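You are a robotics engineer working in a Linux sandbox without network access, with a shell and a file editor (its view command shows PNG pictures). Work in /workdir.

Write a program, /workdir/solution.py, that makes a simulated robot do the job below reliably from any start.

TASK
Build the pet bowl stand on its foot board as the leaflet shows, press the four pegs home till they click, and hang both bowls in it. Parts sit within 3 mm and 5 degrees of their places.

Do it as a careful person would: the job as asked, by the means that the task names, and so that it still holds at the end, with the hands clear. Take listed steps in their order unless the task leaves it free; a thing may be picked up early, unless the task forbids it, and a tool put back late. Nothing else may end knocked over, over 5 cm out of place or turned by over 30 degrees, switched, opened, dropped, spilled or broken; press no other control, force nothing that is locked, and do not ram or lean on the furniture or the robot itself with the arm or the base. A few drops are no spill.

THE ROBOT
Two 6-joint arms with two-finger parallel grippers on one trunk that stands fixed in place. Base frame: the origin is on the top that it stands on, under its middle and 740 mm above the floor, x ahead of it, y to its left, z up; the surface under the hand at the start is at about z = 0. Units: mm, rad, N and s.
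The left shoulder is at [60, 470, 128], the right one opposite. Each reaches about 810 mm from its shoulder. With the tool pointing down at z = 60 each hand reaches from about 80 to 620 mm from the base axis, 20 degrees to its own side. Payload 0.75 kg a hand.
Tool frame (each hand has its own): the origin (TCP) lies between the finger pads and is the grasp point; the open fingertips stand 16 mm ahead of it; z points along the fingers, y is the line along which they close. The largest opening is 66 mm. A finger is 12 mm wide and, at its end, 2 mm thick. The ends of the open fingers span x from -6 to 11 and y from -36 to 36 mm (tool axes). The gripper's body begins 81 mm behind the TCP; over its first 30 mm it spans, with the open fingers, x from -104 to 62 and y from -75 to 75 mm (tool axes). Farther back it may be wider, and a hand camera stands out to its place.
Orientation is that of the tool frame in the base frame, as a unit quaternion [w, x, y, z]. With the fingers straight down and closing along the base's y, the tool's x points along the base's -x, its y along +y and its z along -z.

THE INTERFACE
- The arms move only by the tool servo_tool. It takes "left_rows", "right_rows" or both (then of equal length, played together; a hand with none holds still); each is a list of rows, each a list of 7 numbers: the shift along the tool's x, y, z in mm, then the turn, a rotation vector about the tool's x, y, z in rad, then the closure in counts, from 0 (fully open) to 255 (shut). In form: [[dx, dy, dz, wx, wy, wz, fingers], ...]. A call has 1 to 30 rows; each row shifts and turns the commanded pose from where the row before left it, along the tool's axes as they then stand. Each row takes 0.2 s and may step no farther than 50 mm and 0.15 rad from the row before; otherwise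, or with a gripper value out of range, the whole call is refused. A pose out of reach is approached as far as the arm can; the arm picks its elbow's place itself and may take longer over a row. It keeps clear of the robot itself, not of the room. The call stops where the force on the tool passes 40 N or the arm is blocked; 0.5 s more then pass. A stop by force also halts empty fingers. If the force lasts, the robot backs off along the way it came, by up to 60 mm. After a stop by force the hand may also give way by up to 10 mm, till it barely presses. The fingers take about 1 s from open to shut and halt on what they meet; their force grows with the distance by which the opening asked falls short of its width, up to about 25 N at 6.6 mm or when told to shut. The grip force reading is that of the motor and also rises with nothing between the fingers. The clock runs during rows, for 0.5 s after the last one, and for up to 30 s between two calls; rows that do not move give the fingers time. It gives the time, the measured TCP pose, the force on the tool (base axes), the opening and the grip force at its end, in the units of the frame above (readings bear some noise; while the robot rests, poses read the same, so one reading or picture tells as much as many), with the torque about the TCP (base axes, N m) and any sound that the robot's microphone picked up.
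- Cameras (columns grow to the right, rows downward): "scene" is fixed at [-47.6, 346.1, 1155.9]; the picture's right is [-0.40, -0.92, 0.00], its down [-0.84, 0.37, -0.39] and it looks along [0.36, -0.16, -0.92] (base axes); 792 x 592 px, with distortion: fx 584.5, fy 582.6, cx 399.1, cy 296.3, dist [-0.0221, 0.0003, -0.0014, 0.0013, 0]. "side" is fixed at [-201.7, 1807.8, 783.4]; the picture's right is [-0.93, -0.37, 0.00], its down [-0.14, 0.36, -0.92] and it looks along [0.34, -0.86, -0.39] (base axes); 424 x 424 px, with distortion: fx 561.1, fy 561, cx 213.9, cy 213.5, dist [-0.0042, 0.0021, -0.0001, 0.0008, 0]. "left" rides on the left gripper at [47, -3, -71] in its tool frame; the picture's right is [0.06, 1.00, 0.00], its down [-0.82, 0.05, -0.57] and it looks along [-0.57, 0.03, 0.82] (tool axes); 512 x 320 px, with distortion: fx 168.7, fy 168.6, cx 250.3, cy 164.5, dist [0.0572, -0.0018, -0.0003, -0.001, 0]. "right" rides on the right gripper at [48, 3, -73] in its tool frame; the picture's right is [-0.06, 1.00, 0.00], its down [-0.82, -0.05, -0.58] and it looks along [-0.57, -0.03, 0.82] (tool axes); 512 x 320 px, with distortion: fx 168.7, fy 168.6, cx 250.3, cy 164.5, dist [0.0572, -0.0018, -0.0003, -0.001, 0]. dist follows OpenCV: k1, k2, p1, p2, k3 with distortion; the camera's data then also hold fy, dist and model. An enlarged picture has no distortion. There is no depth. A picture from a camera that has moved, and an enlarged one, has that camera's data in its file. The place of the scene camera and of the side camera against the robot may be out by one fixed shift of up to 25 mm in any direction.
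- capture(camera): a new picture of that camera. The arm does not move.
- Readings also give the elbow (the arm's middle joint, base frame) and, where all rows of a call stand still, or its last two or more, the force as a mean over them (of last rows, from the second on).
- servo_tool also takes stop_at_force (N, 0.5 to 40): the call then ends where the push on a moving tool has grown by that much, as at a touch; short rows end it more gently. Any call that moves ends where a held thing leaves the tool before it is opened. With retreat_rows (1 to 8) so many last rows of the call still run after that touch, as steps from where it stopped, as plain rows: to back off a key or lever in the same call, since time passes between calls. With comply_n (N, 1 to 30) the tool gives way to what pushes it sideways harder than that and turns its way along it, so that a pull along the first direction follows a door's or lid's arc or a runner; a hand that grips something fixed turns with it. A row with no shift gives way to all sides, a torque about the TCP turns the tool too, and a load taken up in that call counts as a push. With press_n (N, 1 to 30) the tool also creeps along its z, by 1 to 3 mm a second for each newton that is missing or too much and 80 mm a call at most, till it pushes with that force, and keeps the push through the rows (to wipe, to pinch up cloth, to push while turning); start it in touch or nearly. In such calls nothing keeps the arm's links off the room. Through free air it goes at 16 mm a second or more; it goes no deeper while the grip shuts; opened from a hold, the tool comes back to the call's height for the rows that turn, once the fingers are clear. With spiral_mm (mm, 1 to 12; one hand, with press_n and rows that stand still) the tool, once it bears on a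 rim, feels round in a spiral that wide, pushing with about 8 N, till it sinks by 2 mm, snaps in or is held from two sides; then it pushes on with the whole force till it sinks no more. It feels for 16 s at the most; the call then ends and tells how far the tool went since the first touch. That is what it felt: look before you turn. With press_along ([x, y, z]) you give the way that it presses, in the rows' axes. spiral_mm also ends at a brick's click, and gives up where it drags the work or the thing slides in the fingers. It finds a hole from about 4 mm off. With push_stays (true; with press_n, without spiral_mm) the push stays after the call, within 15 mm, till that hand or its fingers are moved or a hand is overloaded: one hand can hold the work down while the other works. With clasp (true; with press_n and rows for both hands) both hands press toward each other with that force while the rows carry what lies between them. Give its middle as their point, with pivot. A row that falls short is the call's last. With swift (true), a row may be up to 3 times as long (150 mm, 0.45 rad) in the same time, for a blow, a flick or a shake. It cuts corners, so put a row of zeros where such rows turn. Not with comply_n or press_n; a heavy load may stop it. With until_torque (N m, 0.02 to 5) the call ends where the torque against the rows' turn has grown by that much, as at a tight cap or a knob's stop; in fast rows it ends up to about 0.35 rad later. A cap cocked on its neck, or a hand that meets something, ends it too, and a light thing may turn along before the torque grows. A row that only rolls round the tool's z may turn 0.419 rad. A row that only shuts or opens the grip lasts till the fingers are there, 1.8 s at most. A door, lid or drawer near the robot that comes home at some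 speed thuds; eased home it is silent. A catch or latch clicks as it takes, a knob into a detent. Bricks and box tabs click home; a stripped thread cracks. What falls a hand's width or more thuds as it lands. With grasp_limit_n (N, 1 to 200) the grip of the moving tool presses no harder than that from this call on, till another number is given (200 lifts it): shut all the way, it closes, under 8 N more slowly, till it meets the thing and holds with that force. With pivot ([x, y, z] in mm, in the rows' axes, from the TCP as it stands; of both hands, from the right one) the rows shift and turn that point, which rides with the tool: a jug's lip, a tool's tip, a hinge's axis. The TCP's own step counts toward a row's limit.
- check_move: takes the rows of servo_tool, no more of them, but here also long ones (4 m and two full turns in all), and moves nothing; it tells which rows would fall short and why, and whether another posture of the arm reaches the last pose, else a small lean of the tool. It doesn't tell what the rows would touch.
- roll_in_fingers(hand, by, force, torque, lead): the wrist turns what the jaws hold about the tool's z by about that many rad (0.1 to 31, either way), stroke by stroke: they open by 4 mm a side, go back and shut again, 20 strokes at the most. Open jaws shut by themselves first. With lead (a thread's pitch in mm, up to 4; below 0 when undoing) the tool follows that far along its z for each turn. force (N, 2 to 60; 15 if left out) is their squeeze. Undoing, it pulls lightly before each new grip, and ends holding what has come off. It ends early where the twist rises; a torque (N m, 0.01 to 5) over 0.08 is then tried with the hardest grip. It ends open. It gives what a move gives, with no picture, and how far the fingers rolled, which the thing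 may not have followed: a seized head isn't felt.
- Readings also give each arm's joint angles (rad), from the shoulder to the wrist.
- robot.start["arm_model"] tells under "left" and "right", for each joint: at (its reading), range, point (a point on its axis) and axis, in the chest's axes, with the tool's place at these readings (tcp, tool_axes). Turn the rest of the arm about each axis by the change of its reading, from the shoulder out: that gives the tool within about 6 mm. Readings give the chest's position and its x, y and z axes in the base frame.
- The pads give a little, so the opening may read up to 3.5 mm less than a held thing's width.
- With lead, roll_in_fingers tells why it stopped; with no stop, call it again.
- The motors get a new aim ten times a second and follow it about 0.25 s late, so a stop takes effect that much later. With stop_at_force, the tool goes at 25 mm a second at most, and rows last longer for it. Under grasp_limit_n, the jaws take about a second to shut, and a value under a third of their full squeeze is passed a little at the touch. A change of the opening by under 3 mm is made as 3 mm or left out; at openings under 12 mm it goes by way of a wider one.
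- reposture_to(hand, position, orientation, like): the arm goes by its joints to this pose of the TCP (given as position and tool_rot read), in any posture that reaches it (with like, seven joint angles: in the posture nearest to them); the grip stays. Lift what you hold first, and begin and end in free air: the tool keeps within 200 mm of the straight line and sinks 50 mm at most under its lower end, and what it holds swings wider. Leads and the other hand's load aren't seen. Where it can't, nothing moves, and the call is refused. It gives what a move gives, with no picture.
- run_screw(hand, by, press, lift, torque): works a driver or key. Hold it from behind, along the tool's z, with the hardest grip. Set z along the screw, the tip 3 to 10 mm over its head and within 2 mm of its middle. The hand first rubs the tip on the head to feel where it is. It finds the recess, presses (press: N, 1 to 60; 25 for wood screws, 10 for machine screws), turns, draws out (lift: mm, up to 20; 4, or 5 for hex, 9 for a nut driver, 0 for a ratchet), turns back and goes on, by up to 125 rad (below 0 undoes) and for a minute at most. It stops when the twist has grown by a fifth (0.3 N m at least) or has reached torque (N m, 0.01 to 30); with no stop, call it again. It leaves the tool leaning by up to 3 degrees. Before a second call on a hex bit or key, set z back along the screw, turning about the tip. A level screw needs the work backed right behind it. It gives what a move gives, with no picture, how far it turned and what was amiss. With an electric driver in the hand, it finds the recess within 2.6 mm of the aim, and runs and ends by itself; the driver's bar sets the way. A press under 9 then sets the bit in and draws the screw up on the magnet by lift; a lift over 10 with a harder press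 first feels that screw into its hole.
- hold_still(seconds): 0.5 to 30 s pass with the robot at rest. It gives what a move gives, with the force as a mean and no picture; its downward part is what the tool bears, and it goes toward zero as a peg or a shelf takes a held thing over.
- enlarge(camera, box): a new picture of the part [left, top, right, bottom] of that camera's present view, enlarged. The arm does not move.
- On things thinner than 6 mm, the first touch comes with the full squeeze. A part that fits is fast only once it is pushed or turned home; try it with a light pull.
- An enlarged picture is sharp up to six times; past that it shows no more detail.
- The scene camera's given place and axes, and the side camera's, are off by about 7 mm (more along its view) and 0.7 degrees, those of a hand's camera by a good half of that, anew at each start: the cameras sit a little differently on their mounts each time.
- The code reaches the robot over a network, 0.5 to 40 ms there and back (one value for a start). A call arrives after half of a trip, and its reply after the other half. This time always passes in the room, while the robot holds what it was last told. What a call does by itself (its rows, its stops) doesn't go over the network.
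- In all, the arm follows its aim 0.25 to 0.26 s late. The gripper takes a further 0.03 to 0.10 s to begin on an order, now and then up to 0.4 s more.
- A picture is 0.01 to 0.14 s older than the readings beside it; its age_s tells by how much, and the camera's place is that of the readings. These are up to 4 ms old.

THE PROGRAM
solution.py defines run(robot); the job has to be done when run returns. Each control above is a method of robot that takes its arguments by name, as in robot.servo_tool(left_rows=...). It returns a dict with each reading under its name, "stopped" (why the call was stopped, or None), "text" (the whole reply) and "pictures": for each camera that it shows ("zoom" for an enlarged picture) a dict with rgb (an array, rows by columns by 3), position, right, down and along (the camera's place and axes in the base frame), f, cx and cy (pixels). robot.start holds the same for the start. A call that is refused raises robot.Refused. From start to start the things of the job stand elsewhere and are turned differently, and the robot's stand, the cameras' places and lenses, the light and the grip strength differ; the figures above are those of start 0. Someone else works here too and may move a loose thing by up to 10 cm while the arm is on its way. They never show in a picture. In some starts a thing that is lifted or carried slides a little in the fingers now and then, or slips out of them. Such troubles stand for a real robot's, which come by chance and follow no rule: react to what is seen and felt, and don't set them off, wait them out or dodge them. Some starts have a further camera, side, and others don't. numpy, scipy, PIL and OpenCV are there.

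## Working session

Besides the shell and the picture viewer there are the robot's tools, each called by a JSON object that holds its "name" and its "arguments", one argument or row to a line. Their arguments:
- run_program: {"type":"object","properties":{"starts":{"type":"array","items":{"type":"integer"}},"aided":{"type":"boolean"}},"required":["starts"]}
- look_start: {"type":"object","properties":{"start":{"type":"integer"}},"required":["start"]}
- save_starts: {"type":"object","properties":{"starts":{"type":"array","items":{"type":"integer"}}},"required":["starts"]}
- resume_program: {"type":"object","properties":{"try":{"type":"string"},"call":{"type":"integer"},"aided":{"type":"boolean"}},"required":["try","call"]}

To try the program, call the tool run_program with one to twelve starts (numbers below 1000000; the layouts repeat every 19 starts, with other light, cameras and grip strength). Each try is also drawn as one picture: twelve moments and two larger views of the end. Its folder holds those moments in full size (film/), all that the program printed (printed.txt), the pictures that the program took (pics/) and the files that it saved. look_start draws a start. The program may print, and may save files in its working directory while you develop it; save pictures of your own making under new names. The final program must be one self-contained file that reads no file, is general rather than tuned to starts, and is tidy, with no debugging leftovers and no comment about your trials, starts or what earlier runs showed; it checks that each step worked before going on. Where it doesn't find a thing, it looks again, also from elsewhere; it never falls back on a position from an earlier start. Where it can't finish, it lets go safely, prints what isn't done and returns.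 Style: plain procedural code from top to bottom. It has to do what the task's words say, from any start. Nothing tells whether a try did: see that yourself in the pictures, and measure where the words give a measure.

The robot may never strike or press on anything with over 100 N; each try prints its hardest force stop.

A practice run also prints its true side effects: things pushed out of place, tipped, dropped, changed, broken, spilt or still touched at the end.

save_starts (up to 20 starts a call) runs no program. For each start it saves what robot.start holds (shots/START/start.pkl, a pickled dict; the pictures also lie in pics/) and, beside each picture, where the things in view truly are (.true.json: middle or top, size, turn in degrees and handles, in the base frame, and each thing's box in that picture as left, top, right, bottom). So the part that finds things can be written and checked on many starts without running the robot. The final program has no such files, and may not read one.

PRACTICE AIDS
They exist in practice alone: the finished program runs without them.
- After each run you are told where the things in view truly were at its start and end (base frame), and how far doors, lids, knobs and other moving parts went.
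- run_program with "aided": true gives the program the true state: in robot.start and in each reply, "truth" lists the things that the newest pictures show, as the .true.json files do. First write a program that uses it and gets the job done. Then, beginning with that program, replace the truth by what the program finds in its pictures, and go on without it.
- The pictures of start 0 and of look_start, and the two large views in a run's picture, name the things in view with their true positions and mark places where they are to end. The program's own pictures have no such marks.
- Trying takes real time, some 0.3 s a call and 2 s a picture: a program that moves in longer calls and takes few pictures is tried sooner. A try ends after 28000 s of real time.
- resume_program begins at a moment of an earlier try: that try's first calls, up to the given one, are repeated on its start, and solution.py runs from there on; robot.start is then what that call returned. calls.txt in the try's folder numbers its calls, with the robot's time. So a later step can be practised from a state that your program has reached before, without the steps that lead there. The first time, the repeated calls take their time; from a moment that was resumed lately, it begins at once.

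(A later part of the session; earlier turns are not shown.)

```bash
cd /workdir; cat > tmp/lg.sh <<'E'
#!/bin/bash
# tmp/lg.sh run [from to]
awk -v a=${2:-0} -v b=${3:-99999} '$1>=a && $1<=b' runs/$1/dbg.txt | grep -E "STEP|REPLY|dip|bear|feel|SEATED|turned|lined|lower|letgo|False [0-9]\.[0-9]|press|-> [a-z]|NO PLAN|LOST" | sed -e "s/np.float64//; s/'//g; s/  */ /g" | cut -c1-150
E
chmod +x tmp/lg.sh; tmp/lg.sh 019_start0 | head -120
```

```text
247 308 STEP {do: pick, hand: left, name: long rail 2, opening: 25, cost: (0.88952180172143), chain: [(left, 4)]}
249 314 obs left board False 0.17 [-0.4 0. 0.5 0.1 -0. 0.1] prior [0.5 0.5 1. 0.2 0.2 0.1]
251 316 obs left holder False 0.46 [-0.2 -0. 0. -0. -0. -0. ] prior [0.3 0.2 0.4 0.2 0.2 0.2]
253 318 obs left holder False 0.63 [-0.3 0.6 -0.8 0.2 -0.1 -0.2] prior [0.3 0.2 0.4 0.2 0.2 0.2]
257 321 STEP {do: place, hand: left, seat: 6, opening: 41.0, cost: (0.000974903120015438), chain: [(left, 152)]}
266 329 lined [ 0. -0.] tilt 1 [ 0.3 -0.1 34.4 1.2 0.9 -0. ] [36.6 32.2] F [5.3, -1.8, 2.2]
267 330 dip 8.7 None [ 0.9 -0.3 19.3 -1.3 -1.7 0. ] [15.3 23.3] F [-0.8, 0.0, 3.9]
269 332 lower None [ 0.3 0.6 10.4 0.5 -0.2 0.1] [ 9.9 11. ] F [5.9, -3.0, 1.7]
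271 334 lower None [-0.1 0.7 2.3 0.3 -0. -0. ] [2.2 2.4] F [0.2, 0.5, 5.2]
272 334 obs left board False 0.56 [-0. 0. -0. 0. -0.1 -0.1] prior [0.5 0.3 0.3 0.1 0.1 0.1]
273 335 lower None [-0.2 0.8 1.2 0.2 -0. -0. ] [1.2 1.3] F [-1.0, 1.5, 17.9]
274 335 obs left board False 0.56 [-0. 0.1 -0.1 0. -0.1 -0.1] prior [0.4 0.3 0.4 0.1 0.1 0.1]
275 337 lower None [-0.3 0.9 1.1 0.4 0.2 -0.1] [1.6 0.7] F [-1.6, -0.8, 20.8]
276 337 obs left board False 0.56 [-0. 0.2 -0.3 0.1 -0.1 -0.1] prior [0.4 0.3 0.4 0.1 0.1 0.1]
277 338 lower None [-0.5 1. 1. 0.5 0.2 -0.1] [1.4 0.6] F [-1.8, -0.3, 22.3]
278 338 obs left board False 0.47 [-0. 0.1 -0.2 0. -0.1 -0.1] prior [0.4 0.3 0.4 0.1 0.1 0.1]
278 338 letgo [-0.4 1.1 1. 0.5 0.2 -0.1] [1.6 0.5] F [-1.8, -0.3, 22.3]
283 342 SEATED [ 0.1 0.5 0.1 -0.4 0. -0.1]
283 342 STEP {do: pick, hand: left, name: long rail 1, opening: 42, cost: (0.762405784598816), chain: [(left, 6)]}
285 347 obs left board False 0.45 [-0.4 0.6 0.4 0. 0. 0.1] prior [0.3 0.5 1. 0.2 0.2 0.1]
287 349 obs left board False 0.50 [-0.3 0.5 0.2 -0. -0. 0.1] prior [0.3 0.5 0.9 0.2 0.2 0.1]
287 349 obs left holder False 0.63 [-0.1 1. -1.8 0.2 -0. 0.1] prior [0.4 0.2 0.6 0.2 0.2 0.2]
289 351 obs left holder False 0.65 [ 0.1 0.9 -1.6 0.1 -0. 0.1] prior [0.3 0.2 0.5 0.2 0.2 0.2]
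293 355 obs left board False 0.49 [-0.4 0.1 0.5 0.1 0.1 0.1] prior [0.5 0.7 1. 0.2 0.2 0.2]
293 355 STEP {do: place, hand: left, seat: 5, opening: 41.0, cost: (0.2637634750494158), chain: [(left, 152)]}
309 374 lined [ 0. -0.] tilt 18 [-0.3 0.5 30.8 -0.6 0.1 -0.5] [31.1 30.6] F [-2.1, 5.6, -1.6]
310 375 dip 7.6 None [ 0.2 -1.5 28.9 -0.3 0. -0.5] [29. 28.8] F [-2.4, 5.8, 5.8]
311 376 dip 5.5 None [ 0.2 -2. 28.8 -0.3 -0. -0.5] [28.7 28.8] F [-0.1, 5.3, 8.9]
313 378 lower None [-0.4 -0.9 33.5 -0.3 0.2 -0.1] [34. 33.] F [0.2, -0.3, -5.4]
321 383 lined [0.3 0.1] tilt 18 [ 0.7 0. 31.2 -0.5 -0.2 0. ] [30.7 31.8] F [-0.9, 3.1, -1.3]
322 384 dip 7.2 None [-0. -0.6 24. 0.7 -0.1 -0.2] [23.8 24.3] F [-0.7, 4.5, 1.0]
323 384 obs left board False 0.64 [-0. -0.1 -0. -0. 0. -0. ] prior [0.6 0.5 0.5 0.2 0.2 0.1]
324 386 lower None [ 1.2 -0.4 17.1 -0.5 -0.1 0.2] [16.9 17.3] F [0.8, -4.8, 9.6]
326 389 lower None [ 1.7 -2.3 18.3 -1.3 -0.8 -0.1] [16.3 20.3] F [-2.9, 0.2, 25.9]
328 391 lower None [ 1.3 -3.1 18.1 -1.9 -0.9 -0.2] [16. 20.1] F [-1.7, -0.2, 20.4]
330 394 lower None [ 1.4 -2.4 17.7 -1.9 -0.5 0.2] [16.5 18.9] F [-3.1, 2.4, 18.6]
332 395 lower None [-1.8 -0.1 33.3 -0.2 0.4 -0.1] [34.4 32.3] F [0.1, 1.6, -5.6]
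343 403 lined [-0.3 0.2] tilt 39 [-0.5 -0.1 31.9 -1. 0.2 -0.1] [32.4 31.4] F [0.2, -8.0, -0.4]
344 405 dip 7.9 None [-0.4 -0.3 25. 0.1 -0.1 -0.2] [24.8 25.2] F [1.5, -1.4, 4.9]
345 406 dip 1.7 None [-0.4 -0.1 24.7 0.1 -0.1 -0.2] [24.5 24.9] F [0.9, -0.3, 4.5]
347 406 REPLY servo_tool [the left tool went since the first touch: [0.1, -0.1, -6.8], stopped in row 2 (left hand): it sank and bears again, or is he
348 411 feel 4 3 None 4.8 s [ 0.4 -0.1 17.8 -0. 0.2 -0.4] [18.3 17.3] F [-0.4, 1.5, 0.7]
352 413 lower None [-0.5 0.3 31.6 -0. 0.1 0.1] [31.8 31.5] F [0.6, -2.0, -3.3]
364 422 lined [0.7 0.5] tilt 44 [ 0.4 0.6 30.4 -1.1 0.2 0.6] [31. 29.9] F [-0.8, -3.2, 1.2]
365 424 dip 6.4 None [ 1. 1. 21.8 0.8 0.2 0.6] [22.2 21.3] F [-0.8, 1.3, 1.3]
367 425 lower None [-0.6 -1.4 12. 0.1 -0. 0.2] [12. 12.] F [-0.1, -0.5, 3.9]
369 427 lower None [ 0.7 -1.1 3.7 -0.2 -0.1 0.3] [3.5 3.8] F [-1.8, 0.5, 6.8]
371 428 lower None [ 0.5 -1.3 2.2 -0.4 -0.3 0.2] [1.5 2.8] F [-1.0, -4.4, 6.4]
373 430 lower None [ 0.2 -0.9 2.3 -0.5 -0.3 -0. ] [1.7 2.9] F [-1.2, -5.2, 6.8]
375 431 lower None [ 0.3 -0.9 2.3 -0.4 -0.3 -0.1] [1.7 2.9] F [-1.3, -3.4, 8.0]
377 433 lower None [ 0.7 -1.3 2.4 -0.5 -0.7 0.2] [0.7 4. ] F [-4.6, 0.1, 15.5]
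379 435 lower None [-1.7 -1.2 30.7 0. 0.3 0. ] [31.5 30. ] F [-0.6, 1.4, -5.3]
390 443 lined [-0.4 -0.6] tilt 42 [-0.9 -0.9 30.8 -0.8 0. -0. ] [30.9 30.7] F [1.3, -2.1, -4.2]
391 444 dip 7.2 None [-0.2 -1.5 24.7 0.4 -0.2 -0.1] [24.2 25.2] F [-0.5, 3.3, 4.3]
392 445 dip 1.7 None [-0. -1.3 23.3 0.7 -0.2 -0. ] [22.9 23.7] F [-1.6, 3.0, 2.8]
394 447 lower None [ 1.2 -0.1 15.5 -0.9 -0. 0.6] [15.4 15.6] F [1.6, -5.4, 5.7]
396 449 lower None [ 1.7 -3. 16.9 -1.6 -0.8 0.2] [15.1 18.7] F [-3.7, 2.7, 18.0]
398 451 lower None [ 1. -3.4 19.8 -1.8 -0.9 0.3] [17.6 22. ] F [-2.9, 1.4, 18.6]
400 453 lower None [ 0.6 -2.6 23. -2.6 -0. 1.1] [23.1 23. ] F [-4.2, 4.3, 20.3]
402 455 lower None [-1.6 0.8 31.2 -0.2 0.4 0.3] [32.1 30.4] F [-0.2, 0.7, 1.0]
403 455 obs left leg 2 False 0.49 [-1.3 0.2 0.2 0.1 -0.8 0.2] prior [0.9 1. 0.6 0.7 0.7 0.8]
410 460 obs left leg 2 False 0.40 [-0. -0.1 -0. 0. -0.1 -0. ] prior [0.4 0.4 0.4 0.2 0.2 0.4]
410 460 obs left long rail 1 False 0.44 [ 0.1 -0.1 -0.4 -0. 0. 0. ] prior [0.4 0.1 0.4 0.2 0.4 0.1]
415 465 lined [-0.3 0. ] tilt 50 [-0.5 0.3 30.8 -0.7 0.3 0.3] [31.5 30.1] F [-1.6, -3.9, -1.3]
416 466 dip 6.6 None [-0.4 -0.5 26.9 0.1 -0.2 0.1] [26.5 27.4] F [-2.0, 0.7, 7.2]
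417 467 dip 3.9 None [-0.5 -0.8 26.8 0.2 -0.3 -0. ] [26.1 27.6] F [-3.5, 2.8, 11.4]
419 467 REPLY servo_tool [the left tool went since the first touch: [-2.5, 4.4, -4.6], stopped in row 2 (left hand): it sank and bears again, or is he
420 480 feel 4 3 None 12.2 s [-2.3 3.3 21.1 -0. 2.5 -0.3] [26.9 15.4] F [-0.1, 1.5, -2.3]
422 480 obs left leg 2 False 0.57 [-1.3 -0. -0. 0.1 -1.4 0. ] prior [0.8 0.8 0.3 0.7 0.7 0.8]
424 482 lower None [-0.3 -2.2 58.6 0. 0. -0.7] [58.7 58.6] F [0.9, 0.2, -5.9]
424 482 insert left long rail 1 5 -> does not go in cpu 5.8
424 482 place . -> does not go in cpu 6.5
424 482 STEP {do: pass, hand: left, cost: (3.267797549539348), chain: [(left, 152), (right, 40), (left, 0)]}
441 511 STEP {do: put down, hand: right, opening: 41.0, cost: (1.660873813078473), chain: [(right, 152), (left, 38)]}
445 517 dip 4.9 None
445 517 letgo
449 521 STEP {do: pick, hand: left, name: end rail 2, opening: 42, cost: (0.0002753663294749596), chain: [(left, 0)]}
460 534 STEP {do: place, hand: left, seat: 7, opening: 40.8, cost: (0.018308050988050648), chain: [(left, 60)]}
463 539 obs left leg 4 False 0.60 [-0.5 0.1 0.4 -0. -0.1 -0. ] prior [0.3 0.3 0.7 0.2 0.2 0.3]
467 542 obs scene end rail 2 False 0.20 [-0. -0.4 0.1 -0.7 0. -0. ] prior [0.2 0.3 0.5 1. 0.3 0.1]
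475 548 lined [0. 0.] tilt 5 [ 0.1 0.4 32.2 0.4 0.8 0.2] [32.9 31.4] F [-1.5, 5.5, -2.4]
476 550 dip 7.9 None [-0.5 -0.4 23.4 0.2 -1.4 0.2] [22.1 24.8] F [-0.8, 4.2, -0.9]
478 552 lower None [-1.2 0.1 16.2 -0.3 0.7 0.2] [16.9 15.6] F [2.0, -4.9, 6.1]
480 554 lower None [-1.2 -0.2 7.9 0. 0.4 -0.2] [8.3 7.6] F [0.1, 6.1, -0.1]
482 557 lower None [-1.7 0.2 -0.2 0.1 0.5 0.2] [ 0.2 -0.6] F [-2.0, 4.7, 1.0]
484 559 lower None [-0.4 -0.5 33.6 -0. 0.1 -0.1] [33.7 33.6] F [0.0, 6.0, -4.0]
485 559 obs left long rail 2 False 0.36 [-0.4 -0.4 0.3 0. -0.1 -0.2] prior [0.3 0.5 0.4 0.2 0.1 0.1]
486 559 obs scene end rail 2 False 0.42 [ 0.2 0.7 -0.5 1.6 0.5 0.1] prior [0.4 0.3 0.7 1.1 1. 0.2]
491 563 obs left end rail 2 False 0.62 [ 0.2 -0.1 -0.3 -0.1 0.8 -0. ] prior [0.3 0.2 0.5 1.1 1. 0.2]
492 564 lined [ 0.2 -0.7] tilt 10 [-0.1 -0.6 32.8 0.5 0.4 0.5] [33.3 32.4] F [-0.1, -6.0, 1.3]
493 566 dip 8.9 None [ 0.9 -0.9 20.3 0.9 -2.5 0.5] [17.9 22.7] F [-0.3, -1.1, 3.2]
494 566 obs left long rail 2 False 0.21 [-0.3 -0.4 -0.3 0. -0. -0.1] prior [0.4 0.5 0.6 0.2 0.1 0.1]
495 567 lower None [-0.3 0.5 10.5 0.2 0.3 0.2] [10.8 10.2] F [0.7, -0.2, 3.8]
496 567 obs left long rail 2 False 0.68 [-0.1 0.7 -0.3 0.4 -0.2 -0.5] prior [0.4 0.6 0.6 0.2 0.1 0.1]
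497 570 lower None [-1.4 0.6 2.5 0.1 0.7 -0.1] [3.2 1.9] F [-1.8, 6.4, 1.6]
499 572 lower None [-1.2 0.2 0.2 0.2 0.6 0.1] [ 0.7 -0.4] F [-0.3, 6.5, 1.7]
501 574 lower None [-0.4 0.8 34. 0.1 0.5 -0.1] [34.5 33.6] F [-0.2, 0.5, -5.8]
510 580 lined [0.5 0.2] tilt 24 [ 0.7 0.1 33.3 0. 1.5 0.3] [34.7 31.8] F [1.1, -8.5, 0.2]
511 582 dip 8.3 None [ 2.1 0.4 21.4 -0. -1.5 -0. ] [19.9 22.8] F [-1.0, 0.9, 0.5]
513 583 lower None [-0.2 0. 11.9 -0.1 -0.1 -0.1] [11.8 12.1] F [1.1, -1.6, 2.3]
515 585 lower None [-0.6 0.7 3.2 0.2 0.3 -0. ] [3.5 3. ] F [0.6, -0.1, 6.5]
517 586 lower None [ 0.5 0.4 -0.8 0. 0.1 -0. ] [-0.7 -0.9] F [-0.9, 2.8, 3.5]
519 589 lower None [-0.7 1. 33.8 0.1 0.2 0.1] [34. 33.6] F [-0.7, 0.8, -5.1]
523 590 obs left leg 3 False 0.53 [-0.1 0.9 -0.1 -0.8 -0.1 -0.1] prior [0.7 0.7 0.4 0.7 0.7 0.8]
523 590 obs left end rail 2 False 0.62 [ 0.2 -0.2 0.4 0. 0.7 -0. ] prior [0.4 0.1 0.5 0.3 1.4 0.2]
524 591 lined [-0.3 0.3] tilt 33 [-0.4 0.4 33.2 0.3 1.2 0. ] [34.3 32.1] F [1.7, -7.0, 0.0]
525 592 dip 8.6 None [ 0.3 0.1 21.8 0.4 -1.6 0. ] [20.3 23.4] F [-0.2, 0.6, 1.9]
527 594 lower None [-1.2 -0.4 12.2 -0.2 0.2 -0. ] [12.4 12. ] F [0.3, -4.7, 1.8]
529 596 lower None [-1.2 -0.3 5.6 -0.1 0.5 0.1] [6.1 5.1] F [-0.2, 6.9, 3.3]
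531 598 lower None [ 0.6 -0.2 -0.1 0. -0. -0.1] [-0.1 -0. ] F [-0.1, 3.2, 4.7]
532 598 obs left end rail 2 False 0.59 [ 1.1 0.2 -0.1 -0.1 1.7 -0.8] prior [1.5 0.2 1.8 0.6 2.5 0.4]
532 598 obs left end rail 2 False 0.47 [-15.9 0.6 9.4 0.4 45.1 -0.1] prior [ 7.2 0.4 7.6 1.2 12.2 1.1]
532 598 letgo [-0.8 -0. -0.4 0.1 -0.1 -0.1] [-0.4 -0.3] F [-0.1, 3.2, 4.7]
536 602 obs left end rail 2 False 0.62 [ 2. -1.4 0.1 0.4 0.1 -2.1] prior [1.3 1.2 0.4 1.6 0.2 1. ]
537 602 obs scene leg 4 False 0.60 [ 0.1 0.1 -0.1 -0.1 -0.5 -0.1] prior [0.3 0.3 0.3 0.2 0.3 0.4]
537 602 obs scene end rail 2 False 0.58 [-0.3 4.1 -0.1 3.3 0.1 8.5] prior [1.2 1.2 0.3 1.6 0.2 1. ]
537 602 SEATED [ 0.8 -0.6 -0. 0. -0. -0.1]
537 602 STEP {do: pick, hand: left, name: end rail 1, opening: 42, cost: (0.38228602810452555), chain: [(left, 1)]}
543 612 obs left peg 3 False 0.64 [ 0.2 0.6 0.2 0.2 -0.3 0.1] prior [0.7 0.6 0.4 0.7 1.2 1.4]
547 616 obs left peg 3 False 0.64 [ 0.3 1. 0.6 1. -0.9 0.2] prior [0.8 0.7 0.6 0.7 1.2 1.4]
```

```bash
cd /workdir && ls && wc -l src/*.py tmp/*.py | tail -80
```

```text
build.sh
pics
runs
shots
solution.py
src
start0
tmp
   157 src/a_kin.py
    68 src/b_solid.py
   133 src/c_fit.py
   178 src/d_loc.py
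    99 src/e_parts.py
   133 src/f_find.py
   203 src/g_belief.py
   238 src/h_move.py
   175 src/i_map.py
   252 src/j_plan.py
   332 src/k_skill.py
    12 src/tools.py
    71 src/x_dev.py
    40 tmp/dev.py
    24 tmp/e.py
    31 tmp/e_park.py
     3 tmp/m.py
    30 tmp/meas.py
    10 tmp/mos.py
    47 tmp/sim.py
     2 tmp/sub.py
    10 tmp/t.py
    13 tmp/t2.py
    29 tmp/t3.py
    40 tmp/t4.py
    56 tmp/x_base.py
  2386 total
```

```bash
cd /workdir && cat src/k_skill.py
```

```text
# ---------------------------------------------------------------- taking hold, passing on and letting go

def recheck(view, name, slack):
    """Observes a part; if it is not where it was thought to be, searches for it within a slack."""
    seen = observe(view, name)
    if seen is False:
        before = state['cov'].copy()
        loosen(name, slack)
        seen = observe(view, name, least=0.7)
        if not seen:
            state['cov'] = before
    return seen


def in_grip(name, shift, turn):
    """A spread given along and about the axes of the tool that holds a part."""
    return spread(things[name]['T'], shift, turn, pose(PINCH))


def sight(camera, name, slack):
    """Takes a close picture of a part, to correct where it and the things around it are."""
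    view = take_picture(camera, corners_of(name, 20), 4)
    seen = recheck(view, name, slack)
    if seen and camera in SIDE:
        for other in nearby(camera, 3):
            if other != name:
                observe(view, other, least=0.7)
    return seen, view


def close_in(hand, name, grasp, opening):
    """Brings the open fingers round a part, looking on the way; tells what went wrong, if anything."""
    set_fingers(hand, opening)
    goal = solve(hand, backed(locate(name) @ grasp['T'], STANDOFF), None, 0.05)
    trouble = 'out of reach' if goal is None else travel(hand, goal)
    for distance in (22, 0):
        if trouble:
            return trouble
        seen, view = sight(hand, name, spread(locate(name), (12, 12, 2), (2, 2, 8)))
        if seen is None:
            seen, view = sight('scene', name, spread(locate(name), (12, 12, 1), (1, 1, 8)))
        if seen is False:
            return 'not there'
        if seen and distance and 'twins' in SHAPES[kind_of(name)] and settle_twin(view, name):
            return 'turned otherwise'
        trouble = slide(hand, backed(locate(name) @ grasp['T'], distance + 2), 0.4 if distance else 0.15)
    if not trouble:
        sight(hand, name, doubt(3, 3))
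        settle(hand, locate(name) @ grasp['T'], PINCH, (1.5, 1.2, 2.5, 2.5))
    return trouble


def take(hand, name, grasp):
    """Shuts the fingers on a part and lets it ride with the hand; tells if they met it."""
    if abs(grip(hand, 0) - grasp['width'] + 1.5) > 4.5:
        return False
    rehang(name, hand, 0)
    loosen(name, in_grip(name, (1, 4, 1), (4, 2, 4)))
    expect(name, hand, inv(grasp['T']), spread(inv(grasp['T']), (50, 0.4, 50), (1.2, 50, 1.2), pose(PINCH)))
    things[name]['width'] = arms[hand]['width']
    return True


def back_off(hand, distance=STANDOFF):
    """Draws the open hand back along its fingers."""
    for way in (distance, distance / 2):
        trouble = slide(hand, backed(locate(hand), way), 0.3)
        if trouble != 'out of reach':
            return trouble
    return slide(hand, raised(locate(hand), 30), 0.3)


def still_held(hand):
    """Tells if the fingers still hold their part, and marks it lost if not."""
    name = held(hand)
    if arms[hand]['width'] > min(things[name]['width'] - 4, 0.5 * things[name]['width']):
        return True
    rehang(name, None, 0)
    things[name]['lost'] = True
    return False


def see_load(hand):
    """Looks at how a part sits in the fingers, in which it may have slid."""
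    name = held(hand)
    loosen(name, in_grip(name, (1.5, 0.1, 1.5), (0.3, 2, 0.3)))
    return sight(hand, name, in_grip(name, (7, 0.3, 7), (1, 12, 1)))[0]


def pick(step):
    hand, name = step['hand'], step['name']
    withdraw(RESTING, [OTHER[hand]])
    trouble = close_in(hand, name, step['grasp'], step['opening'])
    if trouble == 'not there':
        things[name]['lost'] = True
    if not trouble and not take(hand, name, step['grasp']):
        grip(hand, step['opening'])
        back_off(hand)
        loosen(name, spread(locate(name), (5, 5, 0.5), (0.5, 0.5, 8)))
        trouble = 'missed'
    if trouble:
        return trouble
    trouble = slide(hand, raised(locate(hand), 50), 0.3)
    if not still_held(hand):
        return 'slipped out'
    see_load(hand)
    return trouble


def pass_on(step):
    giver, taker, name = step['hand'], OTHER[step['hand']], held(step['hand'])
    trouble = travel(giver, solve(giver, step['at'] @ inv(things[name]['T']), None, 0.03))
    if not still_held(giver):
        return 'slipped out'
    see_load(giver)
    opening = min(66, step['grasp']['width'] + 24)
    trouble = trouble or close_in(taker, name, step['grasp'], opening)
    if not trouble and not take(taker, name, step['grasp']):
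        grip(taker, opening)
        trouble = 'missed'
    if trouble:
        if gap(locate(taker), locate(name) @ step['grasp']['T'])[0] < 40:
            back_off(taker)
        return trouble
    grip(giver, min(66, arms[giver]['width'] + 24))
    back_off(giver)
    withdraw(RESTING, [giver])
    if not still_held(taker):
        return 'slipped out'
    see_load(taker)
    return None


def let_go(hand, opening, parent):
    """Takes the push off a part, opens the fingers and backs off."""
    name, q = held(hand), arms[hand]['q']
    play({hand: [q + lag(hand, q, np.zeros(6))] * 2})
    rehang(name, parent, 0)
    grip(hand, opening)
    back_off(hand)
    return name


def put_down(step):
    hand, name = step['hand'], held(step['hand'])
    withdraw(RESTING, [OTHER[hand]])
    tool_at = lambda height: raised(step['at'], height) @ inv(things[name]['T'])
    trouble = travel(hand, solve(hand, tool_at(45), None, 0.03))
    if not still_held(hand):
        return 'slipped out'
    see_load(hand)
    trouble = trouble or slide(hand, tool_at(4), 0.2)
    if trouble:
        return trouble
    settle(hand, tool_at(3), PINCH, (6, 1.5, 2, 10), 3)
    dip(hand, PINCH, locate(name)[2, 3] - step['at'][2, 3] + 1)
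    let_go(hand, step['opening'], None)
    loosen(name, spread(locate(name), (2, 2, 2), (3, 3, 4)))
    rest = pose(locate(name)[:3, 3] * [1, 1, 0] + step['at'][2, 3] * EZ, step['at'][:3, :3])
    expect(name, None, rest, spread(rest, (1e3, 1e3, 0.3), (0.5, 0.5, 1e3)))
    if sight(hand, name, spread(rest, (10, 10, 1), (1, 1, 15)))[0] is False:
        things[name]['lost'] = True
    return None


# ---------------------------------------------------------------- fitting a part into its seat

def dip(hand, point, distance):
    """Lowers a point of the tool by the shoulder alone, so that the other joints stay stuck where they are."""
    q = arms[hand]['q']
    start = ik(hand, arms[hand]['aim'], q)
    aim = start.copy()
    aim[1] = max(start[1] + 0.002, q[1] - distance / jacobian(hand, joints(hand), point)[2, 1] + lag(hand, q, np.ones(6))[1])
    return play({hand: [start + share * (aim - start) for share in (0.5, 0.8, 1, 1)]})


def bear_down(hand, T, point, force, rows=4):
    """Commands the tool to T and so much farther that, held up there, it pushes straight down with this force."""
    q, start = solve(hand, T, joints(hand), 0.0), ik(hand, arms[hand]['aim'], arms[hand]['q'])
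    if q is None:
        return 'out of reach'
    J = jacobian(hand, q, point)
    ways = np.sign(np.linalg.solve(J, [0, 0, -1, 0, 0, 0]) * [0, 1, 1, 0, 1, 0])
    aim = q - arms[hand]['offsets'] + lag(hand, q, ways) - force * J[2] / STIFFNESS / 1000
    return play({hand: [start + (aim - start) * min(1.0, (k + 1) / rows) for k in range(rows + 1)]})


def mates_of(index):
    return list(dict.fromkeys(state['seated'][m] for m, _ in SEATS[index]['mates']))


def see_fit(hand, name, index, cameras):
    """Looks at a part and its seat together."""
    mouth = [apply(locate('board'), p) + EZ * (SEATS[index]['depth'] - SHAPES[kind_of(name)]['half'][2]) for _, p in SEATS[index]['mates']]
    points = np.vstack([corners_of(name, 5)] + [np.array(mouth) + 25 * way * e for way in (1, -1) for e in (EX, EY)])
    for camera, most in cameras:
        view = take_picture(camera, points, most)
        for other in dict.fromkeys(['board'] + mates_of(index) + [name] + nearby(camera, 3) * (most == 1)):
            observe(view, other, least=0.65)


def feet_of(kind):
    """The points of a part that have to find their way down."""
    x, _, z = SHAPES[kind]['half']
    level = [(3 - x, 0), (x - 3, 0)] if 'rail' in kind else CORNERS if kind == 'top' else [(0, 0)]
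    return np.c_[level, np.full(len(level), -z)]


def proud(name, index):
    """How far each foot of a part is above where it belongs."""
    feet = feet_of(kind_of(name))
    return (apply(locate(name), feet) - apply(seat_pose(index), feet))[:, 2]


def over_seat(name, index, height, aside=(0, 0)):
    """The tool pose that holds a part so high above its seat."""
    return seat_pose(index) @ pose((*aside, height)) @ inv(things[name]['T'])


def reseat(index):
    """Forgets all about a built-in part but that it is in its seat, with the play that it has there."""
    seat, name = SEATS[index], state['seated'][index]
    if seat['kind'] == 'leg':
        cov = spread(seat['T'], (0.35, 0.35, 0.15), (0.7, 0.7, 0.8), seat['T'] @ pose(-45 * EZ))
    else:
        turn = np.degrees(1 / np.array(SHAPES[seat['kind']]['half']))
        cov = doubt((1.2, 1.2, 0.2), (0.2 * turn[1], 0.2 * turn[0], min(turn[0], 1.0)))
    hang(name, 'board', seat['T'].copy(), cov)


def shaken(hand, index, shift):
    """Allows for what a touch may have moved."""
    loosen(hand, WOBBLE)
    loosen('board', spread(locate('board'), (shift, shift, 0), (0, 0, shift / 3)))
    for mate, _ in SEATS[index]['mates']:
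        if mate:
            reseat(mate)


def feel_in(hand, width, force):
    """Presses straight down and feels round for the opening, then takes the push off."""
    row = [0, 0, 0, 0, 0, 0, arms[hand]['closure']]
    note_reply(state['robot'].servo_tool(**{hand + '_rows': [row] * 2}, press_n=force, spiral_mm=width,
                                         press_along=(-locate(hand)[2, :3]).tolist()))
    reset_command(hand)


def line_up(hand, name, index, aside):
    """Holds a part just above its seat, so that a dip brings it onto the opening; tells which foot sinks slowest."""
    kind, depth, length = kind_of(name), SEATS[index]['depth'], SHAPES[kind_of(name)]['half'][0]
    within = (0.6, 1.3, min(1.5, np.degrees(1.3 / length)), min(1.5, np.degrees(0.6 / length)))
    for cameras in ([(hand, 1), ('scene', 6)], [(hand, 4)]):
        see_fit(hand, name, index, cameras)
        q, feet = solve(hand, over_seat(name, index, depth, aside), joints(hand), 0.0), apply(things[name]['T'], feet_of(kind))
        if q is None:
            return None
        levers = [max(120, -jacobian(hand, q, foot)[2, 1]) for foot in feet]
        q[1] -= 3.5 / min(levers)
        settle(hand, things[hand + ' base']['T'] @ fk(hand, q) @ things[hand]['T'], feet.mean(0), within)
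    return int(np.argmin(levers))


def lower(hand, name, index, height):
    """Lets a part down in its seat, step by step, till it is at a height or sinks no more."""
    stalls = 0
    while stalls < 3 and proud(name, index).max() > height + 0.8 and proud(name, index).min() > height - 3:
        before = proud(name, index).mean()
        if slide(hand, over_seat(name, index, max(height - 1.5 - stalls, before - 9)), 0.1, free=False):
            break
        see_load(hand)
        stalls += proud(name, index).mean() > before - 1


def insert(hand, name, index):
    """From above its seat, lines a part up and lowers it in; tells what went wrong, if anything."""
    kind, depth, end = kind_of(name), SEATS[index]['depth'], LET_GO_ABOVE.get(kind_of(name), 0)
    rng, rail = np.random.default_rng(len(state['mishaps'])), 'rail' in kind
    entered = lambda: proud(name, index).max() < max(depth - 2.8, end + 1.5)
    for attempt in range(6):
        aside = rng.normal(0, 0.5, 2) * (attempt > 0)
        trouble = slide(hand, over_seat(name, index, depth + 6, aside), 0.15, free=not attempt)
        if not still_held(hand):
            return 'slipped out'
        slowest = None if trouble else line_up(hand, name, index, aside)
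        if slowest is None:
            return trouble or 'out of reach'
        foot = apply(things[name]['T'], feet_of(kind)[slowest])
        for _ in range(2):
            if not entered():
                dip(hand, foot, proud(name, index)[slowest] - max(depth - 4.5, end - 1))
        see_load(hand)
        if not entered() and (attempt > 1 or not rail):
            feel_in(hand, 4 if rail else 5, 3 if rail else 6)
            if not still_held(hand):
                return 'slipped out'
            shaken(hand, index, 2)
            see_load(hand)
            see_fit(hand, name, index, [(hand, 1), ('scene', 6)])
        if entered():
            lower(hand, name, index, end)
            for force in (8, 16) * (kind == 'leg'):
                if proud(name, index).max() > 1.2:
                    bear_down(hand, over_seat(name, index, 0), foot, force)
            if np.abs(proud(name, index) - end).max() < 2.2:
                return None
        shaken(hand, index, 0.5)
    slide(hand, over_seat(name, index, depth + 30), 0.15, free=False)
    return 'does not go in'


def place(step):
    hand, index, name = step['hand'], step['seat'], held(step['hand'])
    turn_frame(name, step['turn'])
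    withdraw(RESTING, [OTHER[hand]])
    trouble = travel(hand, solve(hand, over_seat(name, index, SEATS[index]['depth'] + 30), None, 0.03))
    if not still_held(hand):
        return 'slipped out'
    if trouble:
        return trouble
    see_load(hand)
    see_fit(hand, name, index, [(hand, 1), ('scene', 6)])
    trouble = insert(hand, name, index)
    if trouble:
        return trouble
    let_go(hand, step['opening'], 'board')
    state['seated'][index] = name
    shaken(hand, index, 0.7)
    reseat(index)
    see_fit(hand, name, index, [(hand, 1), ('scene', 6)])
    return None
```

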